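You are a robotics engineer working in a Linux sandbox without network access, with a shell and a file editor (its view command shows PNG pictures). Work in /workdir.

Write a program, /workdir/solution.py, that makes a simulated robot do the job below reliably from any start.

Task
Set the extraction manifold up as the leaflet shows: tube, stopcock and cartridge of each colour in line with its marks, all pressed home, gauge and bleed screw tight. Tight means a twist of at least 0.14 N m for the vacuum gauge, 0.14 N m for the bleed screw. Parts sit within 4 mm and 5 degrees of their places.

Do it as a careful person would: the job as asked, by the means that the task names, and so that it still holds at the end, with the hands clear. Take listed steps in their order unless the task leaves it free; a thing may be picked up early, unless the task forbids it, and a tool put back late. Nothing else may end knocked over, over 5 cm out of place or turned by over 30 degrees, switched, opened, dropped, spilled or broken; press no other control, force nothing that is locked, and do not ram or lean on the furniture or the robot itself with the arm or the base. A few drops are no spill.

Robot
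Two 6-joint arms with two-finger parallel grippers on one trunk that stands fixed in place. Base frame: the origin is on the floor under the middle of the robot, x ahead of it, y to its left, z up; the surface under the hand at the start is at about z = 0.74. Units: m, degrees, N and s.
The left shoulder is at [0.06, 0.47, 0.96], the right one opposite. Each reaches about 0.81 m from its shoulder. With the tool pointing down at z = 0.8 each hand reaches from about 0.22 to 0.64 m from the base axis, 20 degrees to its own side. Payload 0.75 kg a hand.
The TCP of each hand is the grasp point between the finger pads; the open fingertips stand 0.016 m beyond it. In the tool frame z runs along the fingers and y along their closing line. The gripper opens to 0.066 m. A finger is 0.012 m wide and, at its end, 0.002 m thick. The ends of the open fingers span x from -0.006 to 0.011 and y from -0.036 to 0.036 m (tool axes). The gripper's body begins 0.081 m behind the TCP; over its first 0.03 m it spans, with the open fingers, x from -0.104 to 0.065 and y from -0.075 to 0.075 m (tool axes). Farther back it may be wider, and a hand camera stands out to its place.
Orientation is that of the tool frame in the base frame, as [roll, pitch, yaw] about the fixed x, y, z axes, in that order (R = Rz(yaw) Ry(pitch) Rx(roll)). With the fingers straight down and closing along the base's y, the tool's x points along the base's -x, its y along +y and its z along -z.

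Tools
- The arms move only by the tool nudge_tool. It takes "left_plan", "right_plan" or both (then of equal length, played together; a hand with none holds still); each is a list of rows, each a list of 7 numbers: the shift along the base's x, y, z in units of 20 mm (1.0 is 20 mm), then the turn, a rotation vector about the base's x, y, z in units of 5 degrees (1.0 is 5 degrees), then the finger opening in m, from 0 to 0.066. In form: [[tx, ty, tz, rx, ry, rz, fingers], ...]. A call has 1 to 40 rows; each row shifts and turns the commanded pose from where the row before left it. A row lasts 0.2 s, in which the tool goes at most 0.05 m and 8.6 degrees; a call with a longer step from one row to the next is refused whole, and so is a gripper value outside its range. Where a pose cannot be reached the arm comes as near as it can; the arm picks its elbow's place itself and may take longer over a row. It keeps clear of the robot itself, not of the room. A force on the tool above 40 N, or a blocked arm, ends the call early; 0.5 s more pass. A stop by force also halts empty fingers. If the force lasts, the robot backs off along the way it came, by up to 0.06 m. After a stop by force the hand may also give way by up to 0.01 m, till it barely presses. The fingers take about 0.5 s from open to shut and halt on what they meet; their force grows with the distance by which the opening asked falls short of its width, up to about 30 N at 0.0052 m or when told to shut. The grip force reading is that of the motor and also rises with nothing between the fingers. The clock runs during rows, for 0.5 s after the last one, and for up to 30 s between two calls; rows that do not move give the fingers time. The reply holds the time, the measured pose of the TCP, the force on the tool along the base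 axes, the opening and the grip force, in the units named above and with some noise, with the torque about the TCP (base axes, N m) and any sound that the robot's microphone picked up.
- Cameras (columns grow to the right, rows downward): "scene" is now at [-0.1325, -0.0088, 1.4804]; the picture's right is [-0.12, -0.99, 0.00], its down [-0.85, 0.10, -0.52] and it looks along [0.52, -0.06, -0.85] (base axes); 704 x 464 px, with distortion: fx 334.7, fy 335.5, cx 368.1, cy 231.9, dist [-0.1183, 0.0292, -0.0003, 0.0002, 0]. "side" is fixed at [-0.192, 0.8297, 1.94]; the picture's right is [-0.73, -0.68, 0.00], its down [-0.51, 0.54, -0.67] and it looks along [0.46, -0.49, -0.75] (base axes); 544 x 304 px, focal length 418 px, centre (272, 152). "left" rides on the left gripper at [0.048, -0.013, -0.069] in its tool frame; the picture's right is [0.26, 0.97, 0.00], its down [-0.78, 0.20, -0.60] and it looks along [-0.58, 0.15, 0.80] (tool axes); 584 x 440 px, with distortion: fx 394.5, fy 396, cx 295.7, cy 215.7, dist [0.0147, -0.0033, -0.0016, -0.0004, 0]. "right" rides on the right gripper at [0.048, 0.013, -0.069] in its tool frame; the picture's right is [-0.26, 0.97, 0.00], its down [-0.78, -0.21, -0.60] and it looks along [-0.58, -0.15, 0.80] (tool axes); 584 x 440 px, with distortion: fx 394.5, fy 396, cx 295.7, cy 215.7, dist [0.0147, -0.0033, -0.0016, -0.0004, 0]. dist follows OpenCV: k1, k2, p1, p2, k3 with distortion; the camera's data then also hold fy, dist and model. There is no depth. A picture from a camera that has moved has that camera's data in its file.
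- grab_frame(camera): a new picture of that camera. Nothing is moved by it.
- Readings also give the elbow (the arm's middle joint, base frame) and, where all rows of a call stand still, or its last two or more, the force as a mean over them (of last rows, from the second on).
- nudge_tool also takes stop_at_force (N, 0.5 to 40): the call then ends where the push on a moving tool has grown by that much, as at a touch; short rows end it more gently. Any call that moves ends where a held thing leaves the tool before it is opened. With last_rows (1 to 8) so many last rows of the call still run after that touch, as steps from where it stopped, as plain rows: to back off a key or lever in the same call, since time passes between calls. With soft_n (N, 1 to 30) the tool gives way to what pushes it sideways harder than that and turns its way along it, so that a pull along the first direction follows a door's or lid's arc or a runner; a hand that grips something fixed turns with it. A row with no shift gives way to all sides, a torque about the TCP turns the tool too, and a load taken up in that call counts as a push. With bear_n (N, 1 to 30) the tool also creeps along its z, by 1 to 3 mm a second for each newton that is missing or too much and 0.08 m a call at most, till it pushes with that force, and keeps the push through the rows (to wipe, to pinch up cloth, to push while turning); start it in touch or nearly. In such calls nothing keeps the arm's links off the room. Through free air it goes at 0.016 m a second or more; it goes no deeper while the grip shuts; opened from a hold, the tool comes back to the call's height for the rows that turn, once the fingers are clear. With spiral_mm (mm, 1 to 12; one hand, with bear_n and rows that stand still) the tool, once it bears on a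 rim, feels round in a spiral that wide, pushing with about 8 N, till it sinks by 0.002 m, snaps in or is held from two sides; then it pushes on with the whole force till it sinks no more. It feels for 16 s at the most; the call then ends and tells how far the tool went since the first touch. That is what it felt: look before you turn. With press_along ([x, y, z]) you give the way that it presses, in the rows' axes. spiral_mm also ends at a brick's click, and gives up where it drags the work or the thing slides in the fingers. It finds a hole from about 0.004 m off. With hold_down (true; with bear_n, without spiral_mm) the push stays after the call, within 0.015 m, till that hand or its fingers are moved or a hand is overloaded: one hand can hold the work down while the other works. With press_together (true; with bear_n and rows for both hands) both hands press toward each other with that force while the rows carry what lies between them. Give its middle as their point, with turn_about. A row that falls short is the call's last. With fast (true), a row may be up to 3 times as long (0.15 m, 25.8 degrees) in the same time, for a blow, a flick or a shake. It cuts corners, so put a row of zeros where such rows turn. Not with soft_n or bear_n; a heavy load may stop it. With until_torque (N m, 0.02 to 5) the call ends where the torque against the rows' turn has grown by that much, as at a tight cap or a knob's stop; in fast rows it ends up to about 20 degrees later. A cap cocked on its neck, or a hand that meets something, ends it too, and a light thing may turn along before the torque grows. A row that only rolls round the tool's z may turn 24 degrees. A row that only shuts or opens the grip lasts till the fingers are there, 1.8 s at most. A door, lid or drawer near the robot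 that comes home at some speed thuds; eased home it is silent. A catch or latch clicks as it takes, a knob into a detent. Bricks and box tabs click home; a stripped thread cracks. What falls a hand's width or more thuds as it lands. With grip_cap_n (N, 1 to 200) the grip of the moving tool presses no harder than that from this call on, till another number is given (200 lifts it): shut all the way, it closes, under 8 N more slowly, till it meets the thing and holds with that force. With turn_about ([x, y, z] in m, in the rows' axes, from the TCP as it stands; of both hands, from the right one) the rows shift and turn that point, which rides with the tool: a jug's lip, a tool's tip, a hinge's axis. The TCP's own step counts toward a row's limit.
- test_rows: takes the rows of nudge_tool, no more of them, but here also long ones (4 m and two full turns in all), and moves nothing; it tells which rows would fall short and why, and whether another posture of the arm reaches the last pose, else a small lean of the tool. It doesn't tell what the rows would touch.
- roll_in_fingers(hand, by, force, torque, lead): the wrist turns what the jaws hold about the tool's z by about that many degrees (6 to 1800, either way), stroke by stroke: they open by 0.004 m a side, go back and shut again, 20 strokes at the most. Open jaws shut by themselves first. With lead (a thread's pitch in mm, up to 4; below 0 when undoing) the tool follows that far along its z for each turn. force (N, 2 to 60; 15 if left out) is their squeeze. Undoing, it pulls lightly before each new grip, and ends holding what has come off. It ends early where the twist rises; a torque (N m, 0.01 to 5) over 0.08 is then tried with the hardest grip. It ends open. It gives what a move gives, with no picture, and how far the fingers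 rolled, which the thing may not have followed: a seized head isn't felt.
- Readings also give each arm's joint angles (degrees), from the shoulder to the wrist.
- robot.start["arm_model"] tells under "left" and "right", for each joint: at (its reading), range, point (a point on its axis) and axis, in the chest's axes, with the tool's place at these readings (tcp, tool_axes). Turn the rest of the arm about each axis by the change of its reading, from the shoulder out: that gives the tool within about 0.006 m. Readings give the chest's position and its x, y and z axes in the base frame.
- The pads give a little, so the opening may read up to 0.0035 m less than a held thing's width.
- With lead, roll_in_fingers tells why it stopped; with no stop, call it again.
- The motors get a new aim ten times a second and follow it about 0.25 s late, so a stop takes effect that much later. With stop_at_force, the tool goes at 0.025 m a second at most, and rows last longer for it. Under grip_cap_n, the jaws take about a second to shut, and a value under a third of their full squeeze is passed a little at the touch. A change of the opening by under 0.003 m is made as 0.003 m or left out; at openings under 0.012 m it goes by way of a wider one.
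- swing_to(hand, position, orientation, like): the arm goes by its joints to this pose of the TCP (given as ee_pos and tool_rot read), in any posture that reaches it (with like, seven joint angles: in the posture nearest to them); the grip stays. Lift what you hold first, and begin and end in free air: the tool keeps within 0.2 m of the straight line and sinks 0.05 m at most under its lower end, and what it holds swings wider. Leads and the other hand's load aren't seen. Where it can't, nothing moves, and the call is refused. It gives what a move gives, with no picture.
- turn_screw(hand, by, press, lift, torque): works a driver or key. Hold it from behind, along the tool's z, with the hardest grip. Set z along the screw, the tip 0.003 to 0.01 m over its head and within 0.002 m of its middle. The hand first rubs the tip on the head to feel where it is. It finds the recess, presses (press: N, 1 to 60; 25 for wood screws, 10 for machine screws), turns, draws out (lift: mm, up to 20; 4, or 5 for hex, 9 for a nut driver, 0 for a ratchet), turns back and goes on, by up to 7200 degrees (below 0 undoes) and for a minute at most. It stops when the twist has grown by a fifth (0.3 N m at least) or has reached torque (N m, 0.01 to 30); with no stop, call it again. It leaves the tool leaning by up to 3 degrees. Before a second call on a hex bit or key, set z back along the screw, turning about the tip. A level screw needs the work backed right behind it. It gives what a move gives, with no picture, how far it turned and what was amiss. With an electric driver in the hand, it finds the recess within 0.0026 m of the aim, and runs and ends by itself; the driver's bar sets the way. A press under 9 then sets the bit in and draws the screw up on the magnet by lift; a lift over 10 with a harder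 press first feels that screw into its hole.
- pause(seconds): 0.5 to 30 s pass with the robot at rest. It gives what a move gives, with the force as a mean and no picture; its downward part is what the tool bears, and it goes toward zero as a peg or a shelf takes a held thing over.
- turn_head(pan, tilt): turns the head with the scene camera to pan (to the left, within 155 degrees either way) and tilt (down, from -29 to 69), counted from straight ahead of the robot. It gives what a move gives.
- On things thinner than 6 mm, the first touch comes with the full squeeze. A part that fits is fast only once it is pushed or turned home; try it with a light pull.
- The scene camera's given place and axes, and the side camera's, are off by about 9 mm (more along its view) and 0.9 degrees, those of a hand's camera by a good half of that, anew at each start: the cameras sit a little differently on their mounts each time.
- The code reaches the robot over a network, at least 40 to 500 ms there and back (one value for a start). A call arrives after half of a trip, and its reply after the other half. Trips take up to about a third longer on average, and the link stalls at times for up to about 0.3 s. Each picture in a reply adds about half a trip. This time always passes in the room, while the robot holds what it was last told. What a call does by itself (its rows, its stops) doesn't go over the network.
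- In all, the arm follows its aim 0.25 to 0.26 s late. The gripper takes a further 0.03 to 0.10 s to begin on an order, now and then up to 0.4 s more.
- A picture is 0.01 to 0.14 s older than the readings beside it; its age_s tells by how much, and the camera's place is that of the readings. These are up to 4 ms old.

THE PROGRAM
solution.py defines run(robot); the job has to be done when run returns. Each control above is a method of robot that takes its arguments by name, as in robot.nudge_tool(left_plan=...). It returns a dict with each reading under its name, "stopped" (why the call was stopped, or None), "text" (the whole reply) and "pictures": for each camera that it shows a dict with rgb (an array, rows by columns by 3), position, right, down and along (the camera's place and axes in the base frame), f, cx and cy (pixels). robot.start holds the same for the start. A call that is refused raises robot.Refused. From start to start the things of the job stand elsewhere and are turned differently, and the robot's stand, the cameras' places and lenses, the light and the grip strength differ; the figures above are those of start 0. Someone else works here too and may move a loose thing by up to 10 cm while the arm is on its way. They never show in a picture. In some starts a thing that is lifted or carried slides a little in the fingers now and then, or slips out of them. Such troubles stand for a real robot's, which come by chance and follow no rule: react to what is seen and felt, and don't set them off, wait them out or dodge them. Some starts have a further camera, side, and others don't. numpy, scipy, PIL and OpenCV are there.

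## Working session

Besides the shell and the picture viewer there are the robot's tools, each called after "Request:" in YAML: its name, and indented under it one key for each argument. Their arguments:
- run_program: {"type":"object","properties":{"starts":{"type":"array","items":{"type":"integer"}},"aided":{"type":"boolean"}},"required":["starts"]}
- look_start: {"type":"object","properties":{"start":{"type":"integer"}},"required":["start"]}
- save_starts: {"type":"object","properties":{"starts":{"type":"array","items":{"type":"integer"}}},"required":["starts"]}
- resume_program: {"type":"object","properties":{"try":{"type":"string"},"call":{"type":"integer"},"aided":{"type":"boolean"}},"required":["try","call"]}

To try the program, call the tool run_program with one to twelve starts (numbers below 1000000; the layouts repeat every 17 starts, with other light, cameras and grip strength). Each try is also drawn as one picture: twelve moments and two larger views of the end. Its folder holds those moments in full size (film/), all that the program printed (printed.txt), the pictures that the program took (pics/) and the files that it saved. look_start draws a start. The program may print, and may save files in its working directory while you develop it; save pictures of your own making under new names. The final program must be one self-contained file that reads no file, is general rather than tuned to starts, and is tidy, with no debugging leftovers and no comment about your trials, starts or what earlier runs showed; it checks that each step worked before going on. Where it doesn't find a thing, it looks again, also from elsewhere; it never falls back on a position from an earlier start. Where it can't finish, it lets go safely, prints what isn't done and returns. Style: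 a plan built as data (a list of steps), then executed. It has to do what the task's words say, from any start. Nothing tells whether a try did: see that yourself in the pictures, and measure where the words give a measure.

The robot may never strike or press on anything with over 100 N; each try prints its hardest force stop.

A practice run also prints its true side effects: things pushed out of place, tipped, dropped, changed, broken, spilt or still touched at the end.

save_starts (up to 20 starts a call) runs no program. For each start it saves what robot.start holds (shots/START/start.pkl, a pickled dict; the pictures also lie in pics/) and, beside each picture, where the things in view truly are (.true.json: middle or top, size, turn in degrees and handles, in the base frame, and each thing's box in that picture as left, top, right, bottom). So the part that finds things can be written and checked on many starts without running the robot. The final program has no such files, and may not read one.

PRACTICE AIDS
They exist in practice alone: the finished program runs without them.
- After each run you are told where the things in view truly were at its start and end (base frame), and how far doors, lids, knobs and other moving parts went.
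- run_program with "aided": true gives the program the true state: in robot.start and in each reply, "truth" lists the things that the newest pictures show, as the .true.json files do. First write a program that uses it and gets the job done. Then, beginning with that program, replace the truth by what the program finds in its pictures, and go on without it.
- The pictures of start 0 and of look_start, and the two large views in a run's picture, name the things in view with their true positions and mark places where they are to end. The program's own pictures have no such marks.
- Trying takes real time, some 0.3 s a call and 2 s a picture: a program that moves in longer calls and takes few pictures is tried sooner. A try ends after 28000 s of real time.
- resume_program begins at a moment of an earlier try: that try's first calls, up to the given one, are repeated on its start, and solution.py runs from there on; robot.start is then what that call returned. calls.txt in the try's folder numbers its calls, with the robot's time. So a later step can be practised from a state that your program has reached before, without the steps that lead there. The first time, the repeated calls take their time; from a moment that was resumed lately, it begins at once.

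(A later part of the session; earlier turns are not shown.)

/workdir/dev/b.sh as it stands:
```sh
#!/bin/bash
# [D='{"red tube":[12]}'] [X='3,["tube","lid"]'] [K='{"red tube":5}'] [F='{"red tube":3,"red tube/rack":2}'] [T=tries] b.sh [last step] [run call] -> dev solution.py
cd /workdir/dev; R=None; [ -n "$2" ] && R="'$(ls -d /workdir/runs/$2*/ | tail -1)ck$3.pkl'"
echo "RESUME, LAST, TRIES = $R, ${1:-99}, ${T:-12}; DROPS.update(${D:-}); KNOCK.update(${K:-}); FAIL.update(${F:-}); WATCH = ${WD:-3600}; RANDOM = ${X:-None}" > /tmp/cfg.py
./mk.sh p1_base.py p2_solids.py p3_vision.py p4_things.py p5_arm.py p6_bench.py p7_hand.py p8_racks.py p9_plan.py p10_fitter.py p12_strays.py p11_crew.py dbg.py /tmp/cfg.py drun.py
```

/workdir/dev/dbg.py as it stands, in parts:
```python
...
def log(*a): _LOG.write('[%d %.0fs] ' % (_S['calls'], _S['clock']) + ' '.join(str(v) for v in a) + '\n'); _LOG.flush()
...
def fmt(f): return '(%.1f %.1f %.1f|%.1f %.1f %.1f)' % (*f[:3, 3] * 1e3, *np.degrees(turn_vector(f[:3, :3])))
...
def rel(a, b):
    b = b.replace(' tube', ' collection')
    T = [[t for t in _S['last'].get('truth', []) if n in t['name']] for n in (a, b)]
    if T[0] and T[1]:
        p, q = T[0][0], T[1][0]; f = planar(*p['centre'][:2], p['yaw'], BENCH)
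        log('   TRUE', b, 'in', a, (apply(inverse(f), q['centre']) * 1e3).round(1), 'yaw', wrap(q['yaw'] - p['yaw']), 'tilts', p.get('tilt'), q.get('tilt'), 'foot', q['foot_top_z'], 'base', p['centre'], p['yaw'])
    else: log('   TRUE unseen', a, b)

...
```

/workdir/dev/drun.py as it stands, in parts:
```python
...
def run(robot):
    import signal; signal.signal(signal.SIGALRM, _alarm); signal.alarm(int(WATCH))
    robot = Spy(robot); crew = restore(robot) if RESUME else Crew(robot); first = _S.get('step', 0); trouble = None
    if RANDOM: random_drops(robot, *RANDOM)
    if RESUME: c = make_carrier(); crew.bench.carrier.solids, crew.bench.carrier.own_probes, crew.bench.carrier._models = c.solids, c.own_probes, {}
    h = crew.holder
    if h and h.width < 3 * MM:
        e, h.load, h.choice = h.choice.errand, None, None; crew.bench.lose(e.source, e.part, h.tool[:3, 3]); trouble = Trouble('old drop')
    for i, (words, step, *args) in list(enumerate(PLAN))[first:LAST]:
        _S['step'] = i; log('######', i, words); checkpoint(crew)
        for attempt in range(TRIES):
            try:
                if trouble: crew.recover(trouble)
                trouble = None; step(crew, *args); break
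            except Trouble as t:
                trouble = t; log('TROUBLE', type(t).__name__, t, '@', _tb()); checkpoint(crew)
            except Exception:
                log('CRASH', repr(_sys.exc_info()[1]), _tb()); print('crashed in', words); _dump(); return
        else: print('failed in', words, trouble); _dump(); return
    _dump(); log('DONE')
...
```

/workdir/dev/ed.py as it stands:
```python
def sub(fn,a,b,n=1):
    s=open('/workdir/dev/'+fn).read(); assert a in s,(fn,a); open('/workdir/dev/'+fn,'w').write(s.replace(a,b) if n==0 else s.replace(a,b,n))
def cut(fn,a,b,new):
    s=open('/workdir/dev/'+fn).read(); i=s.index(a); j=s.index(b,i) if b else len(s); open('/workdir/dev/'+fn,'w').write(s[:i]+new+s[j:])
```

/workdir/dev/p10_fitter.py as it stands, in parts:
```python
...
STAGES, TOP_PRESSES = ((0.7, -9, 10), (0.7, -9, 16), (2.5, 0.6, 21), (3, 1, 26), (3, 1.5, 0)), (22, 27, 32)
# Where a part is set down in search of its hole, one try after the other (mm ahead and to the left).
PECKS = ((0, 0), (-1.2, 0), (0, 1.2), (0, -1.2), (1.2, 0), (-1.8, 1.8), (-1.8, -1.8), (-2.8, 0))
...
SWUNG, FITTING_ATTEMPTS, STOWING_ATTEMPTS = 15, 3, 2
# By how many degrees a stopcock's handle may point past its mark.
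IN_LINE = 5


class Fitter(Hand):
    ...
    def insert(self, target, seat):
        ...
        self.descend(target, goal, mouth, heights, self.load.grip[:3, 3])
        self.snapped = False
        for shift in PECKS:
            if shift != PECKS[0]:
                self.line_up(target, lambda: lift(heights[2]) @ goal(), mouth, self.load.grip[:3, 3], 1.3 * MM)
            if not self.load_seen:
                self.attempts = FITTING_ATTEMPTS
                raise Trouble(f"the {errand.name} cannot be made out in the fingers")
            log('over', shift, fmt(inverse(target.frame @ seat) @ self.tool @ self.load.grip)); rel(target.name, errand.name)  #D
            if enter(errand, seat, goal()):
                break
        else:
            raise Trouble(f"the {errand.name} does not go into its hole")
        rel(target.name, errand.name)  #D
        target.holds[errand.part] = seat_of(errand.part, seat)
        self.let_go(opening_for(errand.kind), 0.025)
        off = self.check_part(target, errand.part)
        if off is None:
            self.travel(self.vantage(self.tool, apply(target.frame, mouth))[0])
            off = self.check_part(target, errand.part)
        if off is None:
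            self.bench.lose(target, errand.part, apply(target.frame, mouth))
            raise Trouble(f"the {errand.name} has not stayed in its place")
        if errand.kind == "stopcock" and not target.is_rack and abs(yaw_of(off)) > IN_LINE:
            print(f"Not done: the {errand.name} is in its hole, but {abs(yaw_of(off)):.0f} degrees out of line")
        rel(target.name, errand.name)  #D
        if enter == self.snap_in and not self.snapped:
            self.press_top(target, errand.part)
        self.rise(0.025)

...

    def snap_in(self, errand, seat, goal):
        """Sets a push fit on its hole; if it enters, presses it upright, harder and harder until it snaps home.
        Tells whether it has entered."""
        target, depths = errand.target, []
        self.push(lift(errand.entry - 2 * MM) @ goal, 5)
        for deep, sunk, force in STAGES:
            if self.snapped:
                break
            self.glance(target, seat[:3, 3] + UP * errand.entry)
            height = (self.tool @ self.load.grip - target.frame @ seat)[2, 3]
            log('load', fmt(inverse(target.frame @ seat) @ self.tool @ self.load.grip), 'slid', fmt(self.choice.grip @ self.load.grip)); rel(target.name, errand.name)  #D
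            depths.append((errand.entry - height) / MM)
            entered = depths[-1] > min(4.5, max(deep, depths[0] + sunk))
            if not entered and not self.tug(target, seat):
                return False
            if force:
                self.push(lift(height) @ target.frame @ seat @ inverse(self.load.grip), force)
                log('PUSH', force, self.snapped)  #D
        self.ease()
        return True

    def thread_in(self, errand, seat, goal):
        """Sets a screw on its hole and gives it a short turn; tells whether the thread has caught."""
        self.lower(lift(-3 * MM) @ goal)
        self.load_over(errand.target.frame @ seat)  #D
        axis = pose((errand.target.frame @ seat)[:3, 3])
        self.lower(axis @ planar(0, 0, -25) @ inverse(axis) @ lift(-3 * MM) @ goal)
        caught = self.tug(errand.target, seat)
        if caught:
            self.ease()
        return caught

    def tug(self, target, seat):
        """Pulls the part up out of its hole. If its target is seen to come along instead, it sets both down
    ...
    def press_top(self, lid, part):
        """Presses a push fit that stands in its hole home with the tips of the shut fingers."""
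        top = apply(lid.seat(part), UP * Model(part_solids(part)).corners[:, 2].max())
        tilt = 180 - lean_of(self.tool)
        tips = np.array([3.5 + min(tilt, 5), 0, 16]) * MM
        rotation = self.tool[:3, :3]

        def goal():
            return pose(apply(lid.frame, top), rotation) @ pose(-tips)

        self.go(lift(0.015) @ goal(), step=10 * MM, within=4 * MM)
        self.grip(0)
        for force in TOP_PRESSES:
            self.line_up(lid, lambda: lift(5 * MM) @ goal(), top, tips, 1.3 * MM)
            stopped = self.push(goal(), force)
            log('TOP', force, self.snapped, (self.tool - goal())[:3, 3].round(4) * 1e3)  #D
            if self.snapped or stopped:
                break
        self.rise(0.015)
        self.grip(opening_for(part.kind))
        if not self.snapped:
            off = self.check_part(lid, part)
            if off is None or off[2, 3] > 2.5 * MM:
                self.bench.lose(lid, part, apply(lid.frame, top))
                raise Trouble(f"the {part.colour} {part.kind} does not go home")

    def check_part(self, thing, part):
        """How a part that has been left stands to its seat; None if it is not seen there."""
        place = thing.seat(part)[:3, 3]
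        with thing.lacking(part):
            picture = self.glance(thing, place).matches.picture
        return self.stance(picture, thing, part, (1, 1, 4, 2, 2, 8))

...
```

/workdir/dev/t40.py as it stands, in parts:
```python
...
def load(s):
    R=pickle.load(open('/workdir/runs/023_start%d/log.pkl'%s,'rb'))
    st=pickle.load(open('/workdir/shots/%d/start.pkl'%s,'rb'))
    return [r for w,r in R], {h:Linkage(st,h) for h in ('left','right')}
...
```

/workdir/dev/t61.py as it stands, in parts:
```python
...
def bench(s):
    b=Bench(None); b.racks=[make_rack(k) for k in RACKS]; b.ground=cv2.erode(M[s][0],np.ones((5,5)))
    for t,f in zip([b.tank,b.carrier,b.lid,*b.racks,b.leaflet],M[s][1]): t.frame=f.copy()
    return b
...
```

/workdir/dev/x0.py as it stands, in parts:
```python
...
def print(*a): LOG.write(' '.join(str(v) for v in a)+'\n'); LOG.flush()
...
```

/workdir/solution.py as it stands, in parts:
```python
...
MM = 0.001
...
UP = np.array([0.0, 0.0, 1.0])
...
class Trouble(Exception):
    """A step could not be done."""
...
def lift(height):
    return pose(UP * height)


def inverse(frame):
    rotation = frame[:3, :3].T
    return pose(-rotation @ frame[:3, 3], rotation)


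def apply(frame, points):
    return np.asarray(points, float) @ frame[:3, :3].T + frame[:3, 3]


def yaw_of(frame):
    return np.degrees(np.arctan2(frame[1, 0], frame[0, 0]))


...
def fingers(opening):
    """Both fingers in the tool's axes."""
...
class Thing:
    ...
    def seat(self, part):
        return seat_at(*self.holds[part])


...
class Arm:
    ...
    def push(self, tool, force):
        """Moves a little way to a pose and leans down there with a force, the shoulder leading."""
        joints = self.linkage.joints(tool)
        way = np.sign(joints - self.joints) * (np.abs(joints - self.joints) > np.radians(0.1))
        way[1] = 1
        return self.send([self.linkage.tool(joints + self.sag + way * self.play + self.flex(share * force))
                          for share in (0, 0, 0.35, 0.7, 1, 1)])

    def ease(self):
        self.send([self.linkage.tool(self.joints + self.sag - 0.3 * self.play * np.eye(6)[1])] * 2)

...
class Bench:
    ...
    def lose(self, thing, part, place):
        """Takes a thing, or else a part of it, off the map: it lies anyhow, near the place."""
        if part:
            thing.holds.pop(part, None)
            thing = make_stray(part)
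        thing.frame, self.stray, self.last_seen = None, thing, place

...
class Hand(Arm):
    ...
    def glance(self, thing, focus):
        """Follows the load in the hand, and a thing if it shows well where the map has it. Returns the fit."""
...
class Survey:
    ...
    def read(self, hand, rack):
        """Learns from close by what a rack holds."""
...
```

View /tmp/a.png

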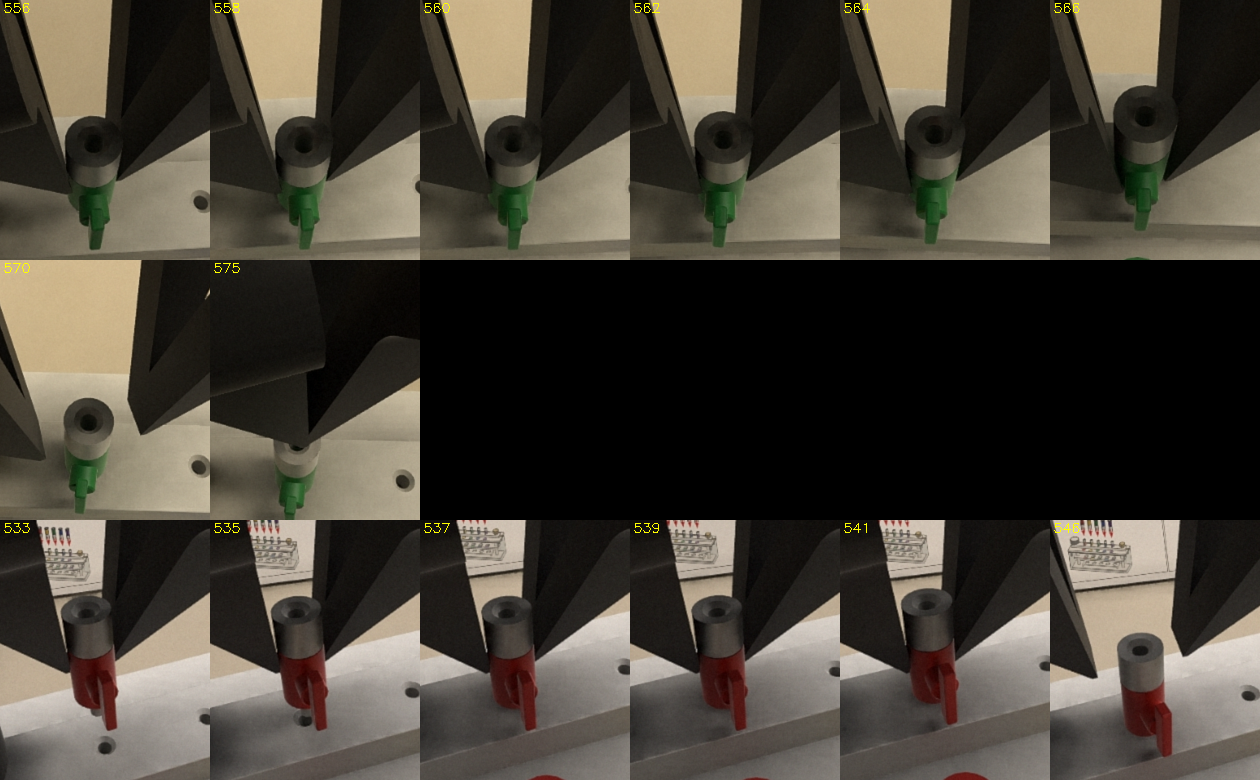

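```bash
cd /workdir/dev; mkdir -p bak20; cp p*.py drun.py bak20/; cat > /tmp/e.py <<'EOF'
from ed import *
sub('p10_fitter.py','''# Where a part is set down in search''','''# From what depth on (mm) a push fit is surely in its hole, and what force (N) merely keeps it there.
WELL_IN, TOUCH = 4.5, 5
# Where a part is set down in search''')
sub('p10_fitter.py','''# By how many degrees a stopcock's handle may point past its mark.
IN_LINE = 5
''','''# By how many degrees a stopcock's handle may point past its mark when it is let go, and in the end.
LINED_UP, IN_LINE = 1.2, 5
''')
cut('p10_fitter.py','    def snap_in(','    def thread_in(','''    def snap_in(self, errand, seat, goal):
        """Sets a push fit on its hole; if it enters, presses it upright, harder and harder until it snaps home.
        A stopcock would turn if it slid between the pads, so once it is well in, it is only lined up.
        Tells whether the part has entered."""
        target, depths = errand.target, []
        self.push(lift(errand.entry - 2 * MM) @ goal, TOUCH)
        for deep, sunk, force in STAGES:
            if self.snapped:
                break
            self.glance(target, seat[:3, 3] + UP * errand.entry)
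            off = inverse(target.frame @ seat) @ self.tool @ self.load.grip
            log('load', fmt(off), 'slid', fmt(self.choice.grip @ self.load.grip)); rel(target.name, errand.name)  #D
            depths.append((errand.entry - off[2, 3]) / MM)
            entered = depths[-1] > min(WELL_IN, max(deep, depths[0] + sunk))
            if not entered and not self.tug(target, seat):
                return False
            if errand.kind == "stopcock" and depths[-1] > WELL_IN:
                if abs(yaw_of(off)) < LINED_UP:
                    break
                force = TOUCH
            if force:
                self.push(lift(off[2, 3]) @ target.frame @ seat @ inverse(self.load.grip), force)
                log('PUSH', force, self.snapped)  #D
        self.ease()
        return True

''')
sub('p10_fitter.py','''        if errand.kind == "stopcock" and not target.is_rack and abs(yaw_of(off)) > IN_LINE:
            print(f"Not done: the {errand.name} is in its hole, but {abs(yaw_of(off)):.0f} degrees out of line")
        rel(target.name, errand.name)  #D
        if enter == self.snap_in and not self.snapped:
            self.press_top(target, errand.part)
''','''        rel(target.name, errand.name)  #D
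        if enter == self.snap_in and not self.snapped:
            off = self.press_top(target, errand.part)
            rel(target.name, errand.name)  #D
        if errand.kind == "stopcock" and not target.is_rack and off is not None and abs(yaw_of(off)) > IN_LINE:
            print(f"Not done: the {errand.name} is in its hole, but {abs(yaw_of(off)):.0f} degrees out of line")
''')
sub('p10_fitter.py','''home with the tips of the shut fingers."""
''','''home with the tips of the shut fingers. Returns how it
        then stands to its seat, if that is to be seen."""
''')
sub('p10_fitter.py','''        if not self.snapped:
            off = self.check_part(lid, part)
            if off is None or off[2, 3] > 2.5 * MM:
                self.bench.lose(lid, part, apply(lid.frame, top))
                raise Trouble(f"the {part.colour} {part.kind} does not go home")
''','''        off = self.check_part(lid, part)
        if not self.snapped and (off is None or off[2, 3] > 2.5 * MM):
            self.bench.lose(lid, part, apply(lid.frame, top))
            raise Trouble(f"the {part.colour} {part.kind} does not go home")
        return off
''')
sub('drun.py','''        _S['step'] = i;''','''        if i in SKIP: continue
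        _S['step'] = i;''')
sub('b.sh','''RANDOM = ${X:-None}"''','''RANDOM = ${X:-None}; SKIP = ${S:-()}"''')
EOF
PYTHONPATH=.:$PYTHONPATH python /tmp/e.py; S='(1,2,3,4,7,8)' ./b.sh 10; grep -n "SKIP" ../solution.py; python -c "import ast;ast.parse(open('../solution.py').read())"
```

```text
3041:RESUME, LAST, TRIES = None, 10, 12; DROPS.update(); KNOCK.update(); FAIL.update(); WATCH = 3600; RANDOM = None; SKIP = (1,2,3,4,7,8)
3066:        if i in SKIP: continue
```

Request:
run_program:
  starts: [155,159,147,166,157,158,160,162,152,150]
  aided: true

```text
start 155: the program ran to its end; ended at 424 s after 248 calls; force stops 2, the hardest at 40 N; side effects: none; picture: runs/066_start155/film.png
truly, at the start (base frame, m): manifold tank middle [0.387, -0.079, 0.787], turned -160.0 degrees; tube carrier middle [0.265, 0.291, 0.782], turned -86.0 degrees; manifold lid middle [0.296, -0.337, 0.765], turned -88.0 degrees; red collection tube middle [0.42, 0.253, 0.781], turned -63.0 degrees; yellow collection tube middle [0.37, 0.352, 0.781], turned -63.0 degrees; green collection tube middle [0.436, 0.22, 0.781], turned -63.0 degrees; blue collection tube middle [0.386, 0.319, 0.781], turned -63.0 degrees; purple collection tube middle [0.403, 0.286, 0.781], turned -63.0 degrees; red stopcock middle [0.41, -0.357, 0.766], turned -96.0 degrees; red cartridge middle [0.515, 0.328, 0.781], turned -87.0 degrees; yellow stopcock middle [0.405, -0.394, 0.766], turned -96.0 degrees; yellow cartridge middle [0.521, 0.217, 0.781], turned -87.0 degrees; green stopcock middle [0.418, -0.284, 0.766], turned -96.0 degrees; green cartridge middle [0.517, 0.291, 0.781], turned -87.0 degrees; blue stopcock middle [0.401, -0.431, 0.766], turned -96.0 degrees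; blue cartridge middle [0.513, 0.365, 0.781], turned -87.0 degrees
truly, at the end (base frame, m): manifold tank middle [0.291, -0.031, 0.787], turned -88.0 degrees; tube carrier middle [0.265, 0.291, 0.782], turned -86.0 degrees; manifold lid middle [0.29, -0.038, 0.832], turned -88.0 degrees; red collection tube middle [0.42, 0.253, 0.781], turned -63.0 degrees; yellow collection tube middle [0.37, 0.352, 0.781], turned -63.0 degrees; green collection tube middle [0.436, 0.22, 0.781], turned -63.0 degrees; blue collection tube middle [0.386, 0.319, 0.781], turned -63.0 degrees; purple collection tube middle [0.403, 0.286, 0.781], turned -63.0 degrees; red stopcock middle [0.283, 0.036, 0.867], turned -91.0 degrees; red cartridge middle [0.515, 0.328, 0.781], turned -87.0 degrees; yellow stopcock middle [0.285, 0.002, 0.867], turned -89.0 degrees; yellow cartridge middle [0.521, 0.217, 0.781], turned -87.0 degrees; green stopcock middle [0.286, -0.032, 0.867], turned -88.0 degrees; green cartridge middle [0.517, 0.291, 0.781], turned -87.0 degrees; blue stopcock middle [0.287, -0.066, 0.867], turned -87.0 degrees; blue cartridge middle [0.513, 0.365, 0.781], turned -87.0 degrees

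start 159: the program ran to its end; ended at 540 s after 245 calls; force stops 1, the hardest at 40 N; side effects: none; picture: runs/066_start159/film.png
truly, at the start (base frame, m): manifold tank middle [0.491, -0.054, 0.787], turned -105.0 degrees; tube carrier middle [0.298, 0.302, 0.782], turned -95.0 degrees; manifold lid middle [0.283, -0.06, 0.765], turned 95.0 degrees; red collection tube middle [0.399, 0.226, 0.781], turned -101.0 degrees; yellow collection tube middle [0.419, 0.335, 0.781], turned -101.0 degrees; green collection tube middle [0.392, 0.189, 0.781], turned -101.0 degrees; blue collection tube middle [0.412, 0.298, 0.781], turned -101.0 degrees; purple collection tube middle [0.406, 0.262, 0.781], turned -101.0 degrees; red stopcock middle [0.391, -0.343, 0.766], turned -87.0 degrees; red cartridge middle [0.521, 0.257, 0.781], turned -68.0 degrees; yellow stopcock middle [0.393, -0.38, 0.766], turned -87.0 degrees; yellow cartridge middle [0.563, 0.155, 0.781], turned -68.0 degrees; green stopcock middle [0.387, -0.269, 0.766], turned -87.0 degrees; green cartridge middle [0.535, 0.223, 0.781], turned -68.0 degrees; blue stopcock middle [0.395, -0.417, 0.766], turned -87.0 degrees; blue cartridge middle [0.507, 0.292, 0.781], turned -68.0 degrees
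truly, at the end (base frame, m): manifold tank middle [0.395, -0.021, 0.787], turned -76.0 degrees; tube carrier middle [0.298, 0.302, 0.782], turned -95.0 degrees; manifold lid middle [0.396, -0.028, 0.832], turned -76.0 degrees; red collection tube middle [0.399, 0.226, 0.781], turned -101.0 degrees; yellow collection tube middle [0.419, 0.335, 0.781], turned -101.0 degrees; green collection tube middle [0.392, 0.189, 0.781], turned -101.0 degrees; blue collection tube middle [0.412, 0.298, 0.781], turned -101.0 degrees; purple collection tube middle [0.406, 0.262, 0.781], turned -101.0 degrees; red stopcock middle [0.374, 0.043, 0.867], turned -78.0 degrees; red cartridge middle [0.521, 0.257, 0.781], turned -68.0 degrees; yellow stopcock middle [0.382, 0.01, 0.867], turned -76.0 degrees; yellow cartridge middle [0.563, 0.155, 0.781], turned -68.0 degrees; green stopcock middle [0.39, -0.023, 0.867], turned -76.0 degrees; green cartridge middle [0.535, 0.223, 0.781], turned -68.0 degrees; blue stopcock middle [0.398, -0.056, 0.867], turned -76.0 degrees; blue cartridge middle [0.507, 0.292, 0.781], turned -68.0 degrees

start 147: the program ran to its end; ended at 497 s after 263 calls; force stops 2, the hardest at 40 N; side effects: none; picture: runs/066_start147/film.png
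truly, at the start (base frame, m): manifold tank middle [0.39, -0.026, 0.787], turned 5.0 degrees; tube carrier middle [0.44, 0.419, 0.782], turned -149.0 degrees; manifold lid middle [0.283, -0.254, 0.765], turned -95.0 degrees; red collection tube middle [0.302, 0.153, 0.781], turned -105.0 degrees; yellow collection tube middle [0.331, 0.26, 0.781], turned -105.0 degrees; green collection tube middle [0.292, 0.117, 0.781], turned -105.0 degrees; blue collection tube middle [0.321, 0.225, 0.781], turned -105.0 degrees; purple collection tube middle [0.312, 0.189, 0.781], turned -105.0 degrees; red stopcock middle [0.411, -0.302, 0.766], turned -104.0 degrees; red cartridge middle [0.557, 0.227, 0.781], turned -86.0 degrees; yellow stopcock middle [0.402, -0.337, 0.766], turned -104.0 degrees; yellow cartridge middle [0.564, 0.116, 0.781], turned -86.0 degrees; green stopcock middle [0.429, -0.23, 0.766], turned -104.0 degrees; green cartridge middle [0.56, 0.19, 0.781], turned -86.0 degrees; blue stopcock middle [0.392, -0.373, 0.766], turned -104.0 degrees; blue cartridge middle [0.555, 0.264, 0.781], turned -86.0 degrees
truly, at the end (base frame, m): manifold tank middle [0.362, -0.029, 0.787], turned -39.0 degrees; tube carrier middle [0.44, 0.419, 0.782], turned -149.0 degrees; manifold lid middle [0.367, -0.032, 0.832], turned -38.0 degrees; red collection tube middle [0.302, 0.153, 0.781], turned -105.0 degrees; yellow collection tube middle [0.331, 0.26, 0.781], turned -105.0 degrees; green collection tube middle [0.292, 0.117, 0.781], turned -105.0 degrees; blue collection tube middle [0.321, 0.225, 0.781], turned -105.0 degrees; purple collection tube middle [0.312, 0.189, 0.781], turned -105.0 degrees; red stopcock middle [0.306, 0.01, 0.867], turned -38.0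 degrees; red cartridge middle [0.557, 0.227, 0.781], turned -86.0 degrees; yellow stopcock middle [0.332, -0.011, 0.867], turned -40.0 degrees; yellow cartridge middle [0.564, 0.116, 0.781], turned -86.0 degrees; green stopcock middle [0.359, -0.032, 0.867], turned -38.0 degrees; green cartridge middle [0.56, 0.19, 0.781], turned -86.0 degrees; blue stopcock middle [0.386, -0.053, 0.867], turned -39.0 degrees; blue cartridge middle [0.555, 0.264, 0.781], turned -86.0 degrees

start 166: the program ran to its end; ended at 420 s after 236 calls; force stops 1, the hardest at 40 N; side effects: none; picture: runs/066_start166/film.png
truly, at the start (base frame, m): manifold tank middle [0.481, 0.019, 0.787], turned -1.0 degrees; tube carrier middle [0.379, 0.368, 0.782], turned -100.0 degrees; manifold lid middle [0.353, -0.315, 0.765], turned -97.0 degrees; red collection tube middle [0.472, 0.263, 0.781], turned -91.0 degrees; yellow collection tube middle [0.473, 0.374, 0.781], turned -91.0 degrees; green collection tube middle [0.471, 0.226, 0.781], turned -91.0 degrees; blue collection tube middle [0.472, 0.337, 0.781], turned -91.0 degrees; purple collection tube middle [0.472, 0.3, 0.781], turned -91.0 degrees; red stopcock middle [0.445, -0.31, 0.766], turned -90.0 degrees; red cartridge middle [0.564, 0.322, 0.781], turned -89.0 degrees; yellow stopcock middle [0.445, -0.347, 0.766], turned -90.0 degrees; yellow cartridge middle [0.565, 0.211, 0.781], turned -89.0 degrees; green stopcock middle [0.445, -0.236, 0.766], turned -90.0 degrees; green cartridge middle [0.564, 0.285, 0.781], turned -89.0 degrees; blue stopcock middle [0.445, -0.384, 0.766], turned -90.0 degrees; blue cartridge middle [0.563, 0.359, 0.781], turned -89.0 degrees
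truly, at the end (base frame, m): manifold tank middle [0.353, 0.009, 0.787], turned -83.0 degrees; tube carrier middle [0.379, 0.368, 0.782], turned -100.0 degrees; manifold lid middle [0.353, 0.002, 0.832], turned -83.0 degrees; red collection tube middle [0.472, 0.263, 0.781], turned -91.0 degrees; yellow collection tube middle [0.473, 0.374, 0.781], turned -91.0 degrees; green collection tube middle [0.471, 0.226, 0.781], turned -91.0 degrees; blue collection tube middle [0.472, 0.337, 0.781], turned -91.0 degrees; purple collection tube middle [0.472, 0.3, 0.781], turned -91.0 degrees; red stopcock middle [0.339, 0.075, 0.867], turned -84.0 degrees; red cartridge middle [0.564, 0.322, 0.781], turned -89.0 degrees; yellow stopcock middle [0.343, 0.041, 0.867], turned -84.0 degrees; yellow cartridge middle [0.565, 0.211, 0.781], turned -89.0 degrees; green stopcock middle [0.348, 0.007, 0.867], turned -85.0 degrees; green cartridge middle [0.564, 0.285, 0.781], turned -89.0 degrees; blue stopcock middle [0.352, -0.027, 0.867], turned -83.0 degrees; blue cartridge middle [0.563, 0.359, 0.781], turned -89.0 degrees

start 157: the program ran to its end; ended at 426 s after 238 calls; force stops 2, the hardest at 41 N; side effects: none; picture: runs/066_start157/film.png
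truly, at the start (base frame, m): manifold tank middle [0.464, -0.133, 0.787], turned -93.0 degrees; tube carrier middle [0.326, 0.245, 0.782], turned -97.0 degrees; manifold lid middle [0.302, -0.445, 0.765], turned -96.0 degrees; red collection tube middle [0.435, 0.142, 0.781], turned -85.0 degrees; yellow collection tube middle [0.424, 0.253, 0.781], turned -85.0 degrees; green collection tube middle [0.438, 0.105, 0.781], turned -85.0 degrees; blue collection tube middle [0.428, 0.216, 0.781], turned -85.0 degrees; purple collection tube middle [0.431, 0.179, 0.781], turned -85.0 degrees; red stopcock middle [0.434, -0.413, 0.766], turned -95.0 degrees; red cartridge middle [0.532, 0.189, 0.781], turned -105.0 degrees; yellow stopcock middle [0.431, -0.45, 0.766], turned -95.0 degrees; yellow cartridge middle [0.503, 0.082, 0.781], turned -105.0 degrees; green stopcock middle [0.44, -0.339, 0.766], turned -95.0 degrees; green cartridge middle [0.523, 0.154, 0.781], turned -105.0 degrees; blue stopcock middle [0.428, -0.487, 0.766], turned -95.0 degrees; blue cartridge middle [0.542, 0.225, 0.781], turned -105.0 degrees
truly, at the end (base frame, m): manifold tank middle [0.296, -0.059, 0.787], turned -93.0 degrees; tube carrier middle [0.326, 0.245, 0.782], turned -97.0 degrees; manifold lid middle [0.295, -0.064, 0.832], turned -93.0 degrees; red collection tube middle [0.435, 0.142, 0.781], turned -85.0 degrees; yellow collection tube middle [0.424, 0.253, 0.781], turned -85.0 degrees; green collection tube middle [0.438, 0.105, 0.781], turned -85.0 degrees; blue collection tube middle [0.428, 0.216, 0.781], turned -85.0 degrees; purple collection tube middle [0.431, 0.179, 0.781], turned -85.0 degrees; red stopcock middle [0.295, 0.011, 0.867], turned -94.0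 degrees; red cartridge middle [0.532, 0.189, 0.781], turned -105.0 degrees; yellow stopcock middle [0.293, -0.023, 0.867], turned -94.0 degrees; yellow cartridge middle [0.503, 0.082, 0.781], turned -105.0 degrees; green stopcock middle [0.291, -0.057, 0.867], turned -93.0 degrees; green cartridge middle [0.523, 0.154, 0.781], turned -105.0 degrees; blue stopcock middle [0.289, -0.091, 0.867], turned -93.0 degrees; blue cartridge middle [0.542, 0.225, 0.781], turned -105.0 degrees

start 158: the program ran to its end; ended at 511 s after 275 calls; force stops 0; side effects: none; picture: runs/066_start158/film.png
truly, at the start (base frame, m): manifold tank middle [0.524, -0.037, 0.787], turned 7.0 degrees; tube carrier middle [0.383, 0.399, 0.782], turned 87.0 degrees; manifold lid middle [0.374, -0.279, 0.765], turned -89.0 degrees; red collection tube middle [0.486, 0.253, 0.781], turned -82.0 degrees; yellow collection tube middle [0.47, 0.363, 0.781], turned -82.0 degrees; green collection tube middle [0.491, 0.216, 0.781], turned -82.0 degrees; blue collection tube middle [0.475, 0.326, 0.781], turned -82.0 degrees; purple collection tube middle [0.48, 0.289, 0.781], turned -82.0 degrees; red stopcock middle [0.516, -0.275, 0.766], turned -96.0 degrees; red cartridge middle [0.658, 0.359, 0.781], turned -89.0 degrees; yellow stopcock middle [0.512, -0.312, 0.766], turned -96.0 degrees; yellow cartridge middle [0.66, 0.248, 0.781], turned -89.0 degrees; green stopcock middle [0.524, -0.201, 0.766], turned -96.0 degrees; green cartridge middle [0.659, 0.322, 0.781], turned -89.0 degrees; blue stopcock middle [0.508, -0.348, 0.766], turned -96.0 degrees; blue cartridge middle [0.658, 0.396, 0.781], turned -89.0 degrees
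truly, at the end (base frame, m): manifold tank middle [0.412, 0.022, 0.787], turned -70.0 degrees; tube carrier middle [0.383, 0.399, 0.782], turned 87.0 degrees; manifold lid middle [0.414, 0.016, 0.832], turned -70.0 degrees; red collection tube middle [0.486, 0.253, 0.781], turned -82.0 degrees; yellow collection tube middle [0.47, 0.363, 0.781], turned -82.0 degrees; green collection tube middle [0.491, 0.216, 0.781], turned -82.0 degrees; blue collection tube middle [0.475, 0.326, 0.781], turned -82.0 degrees; purple collection tube middle [0.48, 0.289, 0.781], turned -82.0 degrees; red stopcock middle [0.384, 0.084, 0.867], turned -70.0 degrees; red cartridge middle [0.658, 0.359, 0.781], turned -89.0 degrees; yellow stopcock middle [0.396, 0.052, 0.867], turned -70.0 degrees; yellow cartridge middle [0.66, 0.248, 0.781], turned -89.0 degrees; green stopcock middle [0.408, 0.02, 0.867], turned -70.0 degrees; green cartridge middle [0.659, 0.322, 0.781], turned -89.0 degrees; blue stopcock middle [0.419, -0.012, 0.867], turned -68.0 degrees; blue cartridge middle [0.658, 0.396, 0.781], turned -89.0 degrees

start 160: the program ran to its end; ended at 480 s after 238 calls; force stops 0; side effects: none; picture: runs/066_start160/film.png
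truly, at the start (base frame, m): manifold tank middle [0.515, -0.019, 0.787], turned -50.0 degrees; tube carrier middle [0.38, 0.275, 0.782], turned 88.0 degrees; manifold lid middle [0.403, -0.314, 0.765], turned -91.0 degrees; red collection tube middle [0.505, 0.198, 0.781], turned -88.0 degrees; yellow collection tube middle [0.501, 0.309, 0.781], turned -88.0 degrees; green collection tube middle [0.507, 0.161, 0.781], turned -88.0 degrees; blue collection tube middle [0.502, 0.272, 0.781], turned -88.0 degrees; purple collection tube middle [0.504, 0.235, 0.781], turned -88.0 degrees; red stopcock middle [0.499, -0.349, 0.766], turned -103.0 degrees; red cartridge middle [0.61, 0.294, 0.781], turned -65.0 degrees; yellow stopcock middle [0.491, -0.386, 0.766], turned -103.0 degrees; yellow cartridge middle [0.656, 0.193, 0.781], turned -65.0 degrees; green stopcock middle [0.515, -0.277, 0.766], turned -103.0 degrees; green cartridge middle [0.625, 0.26, 0.781], turned -65.0 degrees; blue stopcock middle [0.483, -0.422, 0.766], turned -103.0 degrees; blue cartridge middle [0.594, 0.328, 0.781], turned -65.0 degrees
truly, at the end (base frame, m): manifold tank middle [0.438, -0.031, 0.787], turned -59.0 degrees; tube carrier middle [0.38, 0.275, 0.782], turned 88.0 degrees; manifold lid middle [0.441, -0.037, 0.832], turned -59.0 degrees; red collection tube middle [0.505, 0.198, 0.781], turned -88.0 degrees; yellow collection tube middle [0.501, 0.309, 0.781], turned -88.0 degrees; green collection tube middle [0.507, 0.161, 0.781], turned -88.0 degrees; blue collection tube middle [0.502, 0.272, 0.781], turned -88.0 degrees; purple collection tube middle [0.504, 0.235, 0.781], turned -88.0 degrees; red stopcock middle [0.399, 0.024, 0.867], turned -59.0 degrees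; red cartridge middle [0.61, 0.294, 0.781], turned -65.0 degrees; yellow stopcock middle [0.416, -0.005, 0.867], turned -58.0 degrees; yellow cartridge middle [0.656, 0.193, 0.781], turned -65.0 degrees; green stopcock middle [0.434, -0.035, 0.867], turned -53.0 degrees; green cartridge middle [0.625, 0.26, 0.781], turned -65.0 degrees; blue stopcock middle [0.451, -0.064, 0.867], turned -59.0 degrees; blue cartridge middle [0.594, 0.328, 0.781], turned -65.0 degrees
Not done: the green stopcock is in its hole, but 5 degrees out of line

start 162: the program ran to its end; ended at 481 s after 244 calls; force stops 3, the hardest at 40 N; side effects: none; picture: runs/066_start162/film.png
truly, at the start (base frame, m): manifold tank middle [0.428, -0.029, 0.787], turned -113.0 degrees; tube carrier middle [0.254, 0.256, 0.782], turned -90.0 degrees; manifold lid middle [0.245, -0.306, 0.765], turned -93.0 degrees; red collection tube middle [0.333, 0.25, 0.781], turned -96.0 degrees; yellow collection tube middle [0.345, 0.361, 0.781], turned -96.0 degrees; green collection tube middle [0.329, 0.214, 0.781], turned -96.0 degrees; blue collection tube middle [0.341, 0.324, 0.781], turned -96.0 degrees; purple collection tube middle [0.337, 0.287, 0.781], turned -96.0 degrees; red stopcock middle [0.353, -0.287, 0.766], turned -88.0 degrees; red cartridge middle [0.432, 0.294, 0.781], turned -100.0 degrees; yellow stopcock middle [0.354, -0.324, 0.766], turned -88.0 degrees; yellow cartridge middle [0.413, 0.185, 0.781], turned -100.0 degrees; green stopcock middle [0.35, -0.213, 0.766], turned -88.0 degrees; green cartridge middle [0.425, 0.257, 0.781], turned -100.0 degrees; blue stopcock middle [0.355, -0.361, 0.766], turned -88.0 degrees; blue cartridge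 middle [0.438, 0.33, 0.781], turned -100.0 degrees
truly, at the end (base frame, m): manifold tank middle [0.375, -0.038, 0.787], turned -60.0 degrees; tube carrier middle [0.254, 0.256, 0.782], turned -90.0 degrees; manifold lid middle [0.377, -0.044, 0.832], turned -60.0 degrees; red collection tube middle [0.333, 0.25, 0.781], turned -96.0 degrees; yellow collection tube middle [0.345, 0.361, 0.781], turned -96.0 degrees; green collection tube middle [0.329, 0.214, 0.781], turned -96.0 degrees; blue collection tube middle [0.341, 0.324, 0.781], turned -96.0 degrees; purple collection tube middle [0.337, 0.287, 0.781], turned -96.0 degrees; red stopcock middle [0.336, 0.017, 0.867], turned -60.0 degrees; red cartridge middle [0.432, 0.294, 0.781], turned -100.0 degrees; yellow stopcock middle [0.353, -0.012, 0.867], turned -58.0 degrees; yellow cartridge middle [0.413, 0.185, 0.781], turned -100.0 degrees; green stopcock middle [0.371, -0.041, 0.867], turned -59.0 degrees; green cartridge middle [0.425, 0.257, 0.781], turned -100.0 degrees; blue stopcock middle [0.388, -0.071, 0.867], turned -59.0 degrees; blue cartridge middle [0.438, 0.33, 0.781], turned -100.0 degrees

start 152: the program ran to its end; ended at 493 s after 241 calls; force stops 1, the hardest at 40 N; side effects: none; picture: runs/066_start152/film.png
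truly, at the start (base frame, m): manifold tank middle [0.526, 0.0, 0.787], turned -43.0 degrees; tube carrier middle [0.334, 0.295, 0.782], turned -87.0 degrees; manifold lid middle [0.318, -0.368, 0.765], turned -93.0 degrees; red collection tube middle [0.42, 0.216, 0.781], turned -87.0 degrees; yellow collection tube middle [0.414, 0.327, 0.781], turned -87.0 degrees; green collection tube middle [0.422, 0.179, 0.781], turned -87.0 degrees; blue collection tube middle [0.416, 0.29, 0.781], turned -87.0 degrees; purple collection tube middle [0.418, 0.253, 0.781], turned -87.0 degrees; red stopcock middle [0.46, -0.288, 0.766], turned -121.0 degrees; red cartridge middle [0.523, 0.279, 0.781], turned -94.0 degrees; yellow stopcock middle [0.442, -0.32, 0.766], turned -121.0 degrees; yellow cartridge middle [0.516, 0.169, 0.781], turned -94.0 degrees; green stopcock middle [0.498, -0.224, 0.766], turned -121.0 degrees; green cartridge middle [0.521, 0.242, 0.781], turned -94.0 degrees; blue stopcock middle [0.423, -0.352, 0.766], turned -121.0 degrees; blue cartridge middle [0.526, 0.316, 0.781], turned -94.0 degrees
truly, at the end (base frame, m): manifold tank middle [0.35, -0.031, 0.787], turned -73.0 degrees; tube carrier middle [0.334, 0.295, 0.782], turned -87.0 degrees; manifold lid middle [0.351, -0.038, 0.832], turned -73.0 degrees; red collection tube middle [0.42, 0.216, 0.781], turned -87.0 degrees; yellow collection tube middle [0.414, 0.327, 0.781], turned -87.0 degrees; green collection tube middle [0.422, 0.179, 0.781], turned -87.0 degrees; blue collection tube middle [0.416, 0.29, 0.781], turned -87.0 degrees; purple collection tube middle [0.418, 0.253, 0.781], turned -87.0 degrees; red stopcock middle [0.325, 0.031, 0.867], turned -72.0 degrees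; red cartridge middle [0.523, 0.279, 0.781], turned -94.0 degrees; yellow stopcock middle [0.335, -0.001, 0.867], turned -72.0 degrees; yellow cartridge middle [0.516, 0.169, 0.781], turned -94.0 degrees; green stopcock middle [0.345, -0.034, 0.867], turned -74.0 degrees; green cartridge middle [0.521, 0.242, 0.781], turned -94.0 degrees; blue stopcock middle [0.355, -0.066, 0.867], turned -72.0 degrees; blue cartridge middle [0.526, 0.316, 0.781], turned -94.0 degrees

start 150: the program ran to its end; ended at 509 s after 244 calls; force stops 2, the hardest at 40 N; side effects: none; picture: runs/066_start150/film.png
truly, at the start (base frame, m): manifold tank middle [0.472, -0.05, 0.787], turned -177.0 degrees; tube carrier middle [0.307, 0.176, 0.782], turned -90.0 degrees; manifold lid middle [0.333, -0.305, 0.765], turned 95.0 degrees; red collection tube middle [0.464, 0.209, 0.781], turned -66.0 degrees; yellow collection tube middle [0.418, 0.311, 0.781], turned -66.0 degrees; green collection tube middle [0.479, 0.175, 0.781], turned -66.0 degrees; blue collection tube middle [0.433, 0.277, 0.781], turned -66.0 degrees; purple collection tube middle [0.448, 0.243, 0.781], turned -66.0 degrees; red stopcock middle [0.433, -0.383, 0.766], turned -89.0 degrees; red cartridge middle [0.568, 0.273, 0.781], turned -98.0 degrees; yellow stopcock middle [0.433, -0.42, 0.766], turned -89.0 degrees; yellow cartridge middle [0.552, 0.163, 0.781], turned -98.0 degrees; green stopcock middle [0.431, -0.309, 0.766], turned -89.0 degrees; green cartridge middle [0.562, 0.236, 0.781], turned -98.0 degrees; blue stopcock middle [0.434, -0.457, 0.766], turned -89.0 degrees; blue cartridge middle [0.573, 0.31, 0.781], turned -98.0 degrees
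truly, at the end (base frame, m): manifold tank middle [0.418, -0.059, 0.787], turned -87.0 degrees; tube carrier middle [0.307, 0.176, 0.782], turned -90.0 degrees; manifold lid middle [0.417, -0.066, 0.832], turned -87.0 degrees; red collection tube middle [0.464, 0.209, 0.781], turned -66.0 degrees; yellow collection tube middle [0.418, 0.311, 0.781], turned -66.0 degrees; green collection tube middle [0.479, 0.175, 0.781], turned -66.0 degrees; blue collection tube middle [0.433, 0.277, 0.781], turned -66.0 degrees; purple collection tube middle [0.448, 0.243, 0.781], turned -66.0 degrees; red stopcock middle [0.409, 0.007, 0.867], turned -87.0 degrees; red cartridge middle [0.568, 0.273, 0.781], turned -98.0 degrees; yellow stopcock middle [0.411, -0.026, 0.867], turned -88.0 degrees; yellow cartridge middle [0.552, 0.163, 0.781], turned -98.0 degrees; green stopcock middle [0.412, -0.06, 0.867], turned -88.0 degrees; green cartridge middle [0.562, 0.236, 0.781], turned -98.0 degrees; blue stopcock middle [0.414, -0.095, 0.867], turned -85.0 degrees; blue cartridge middle [0.573, 0.31, 0.781], turned -98.0 degrees
```

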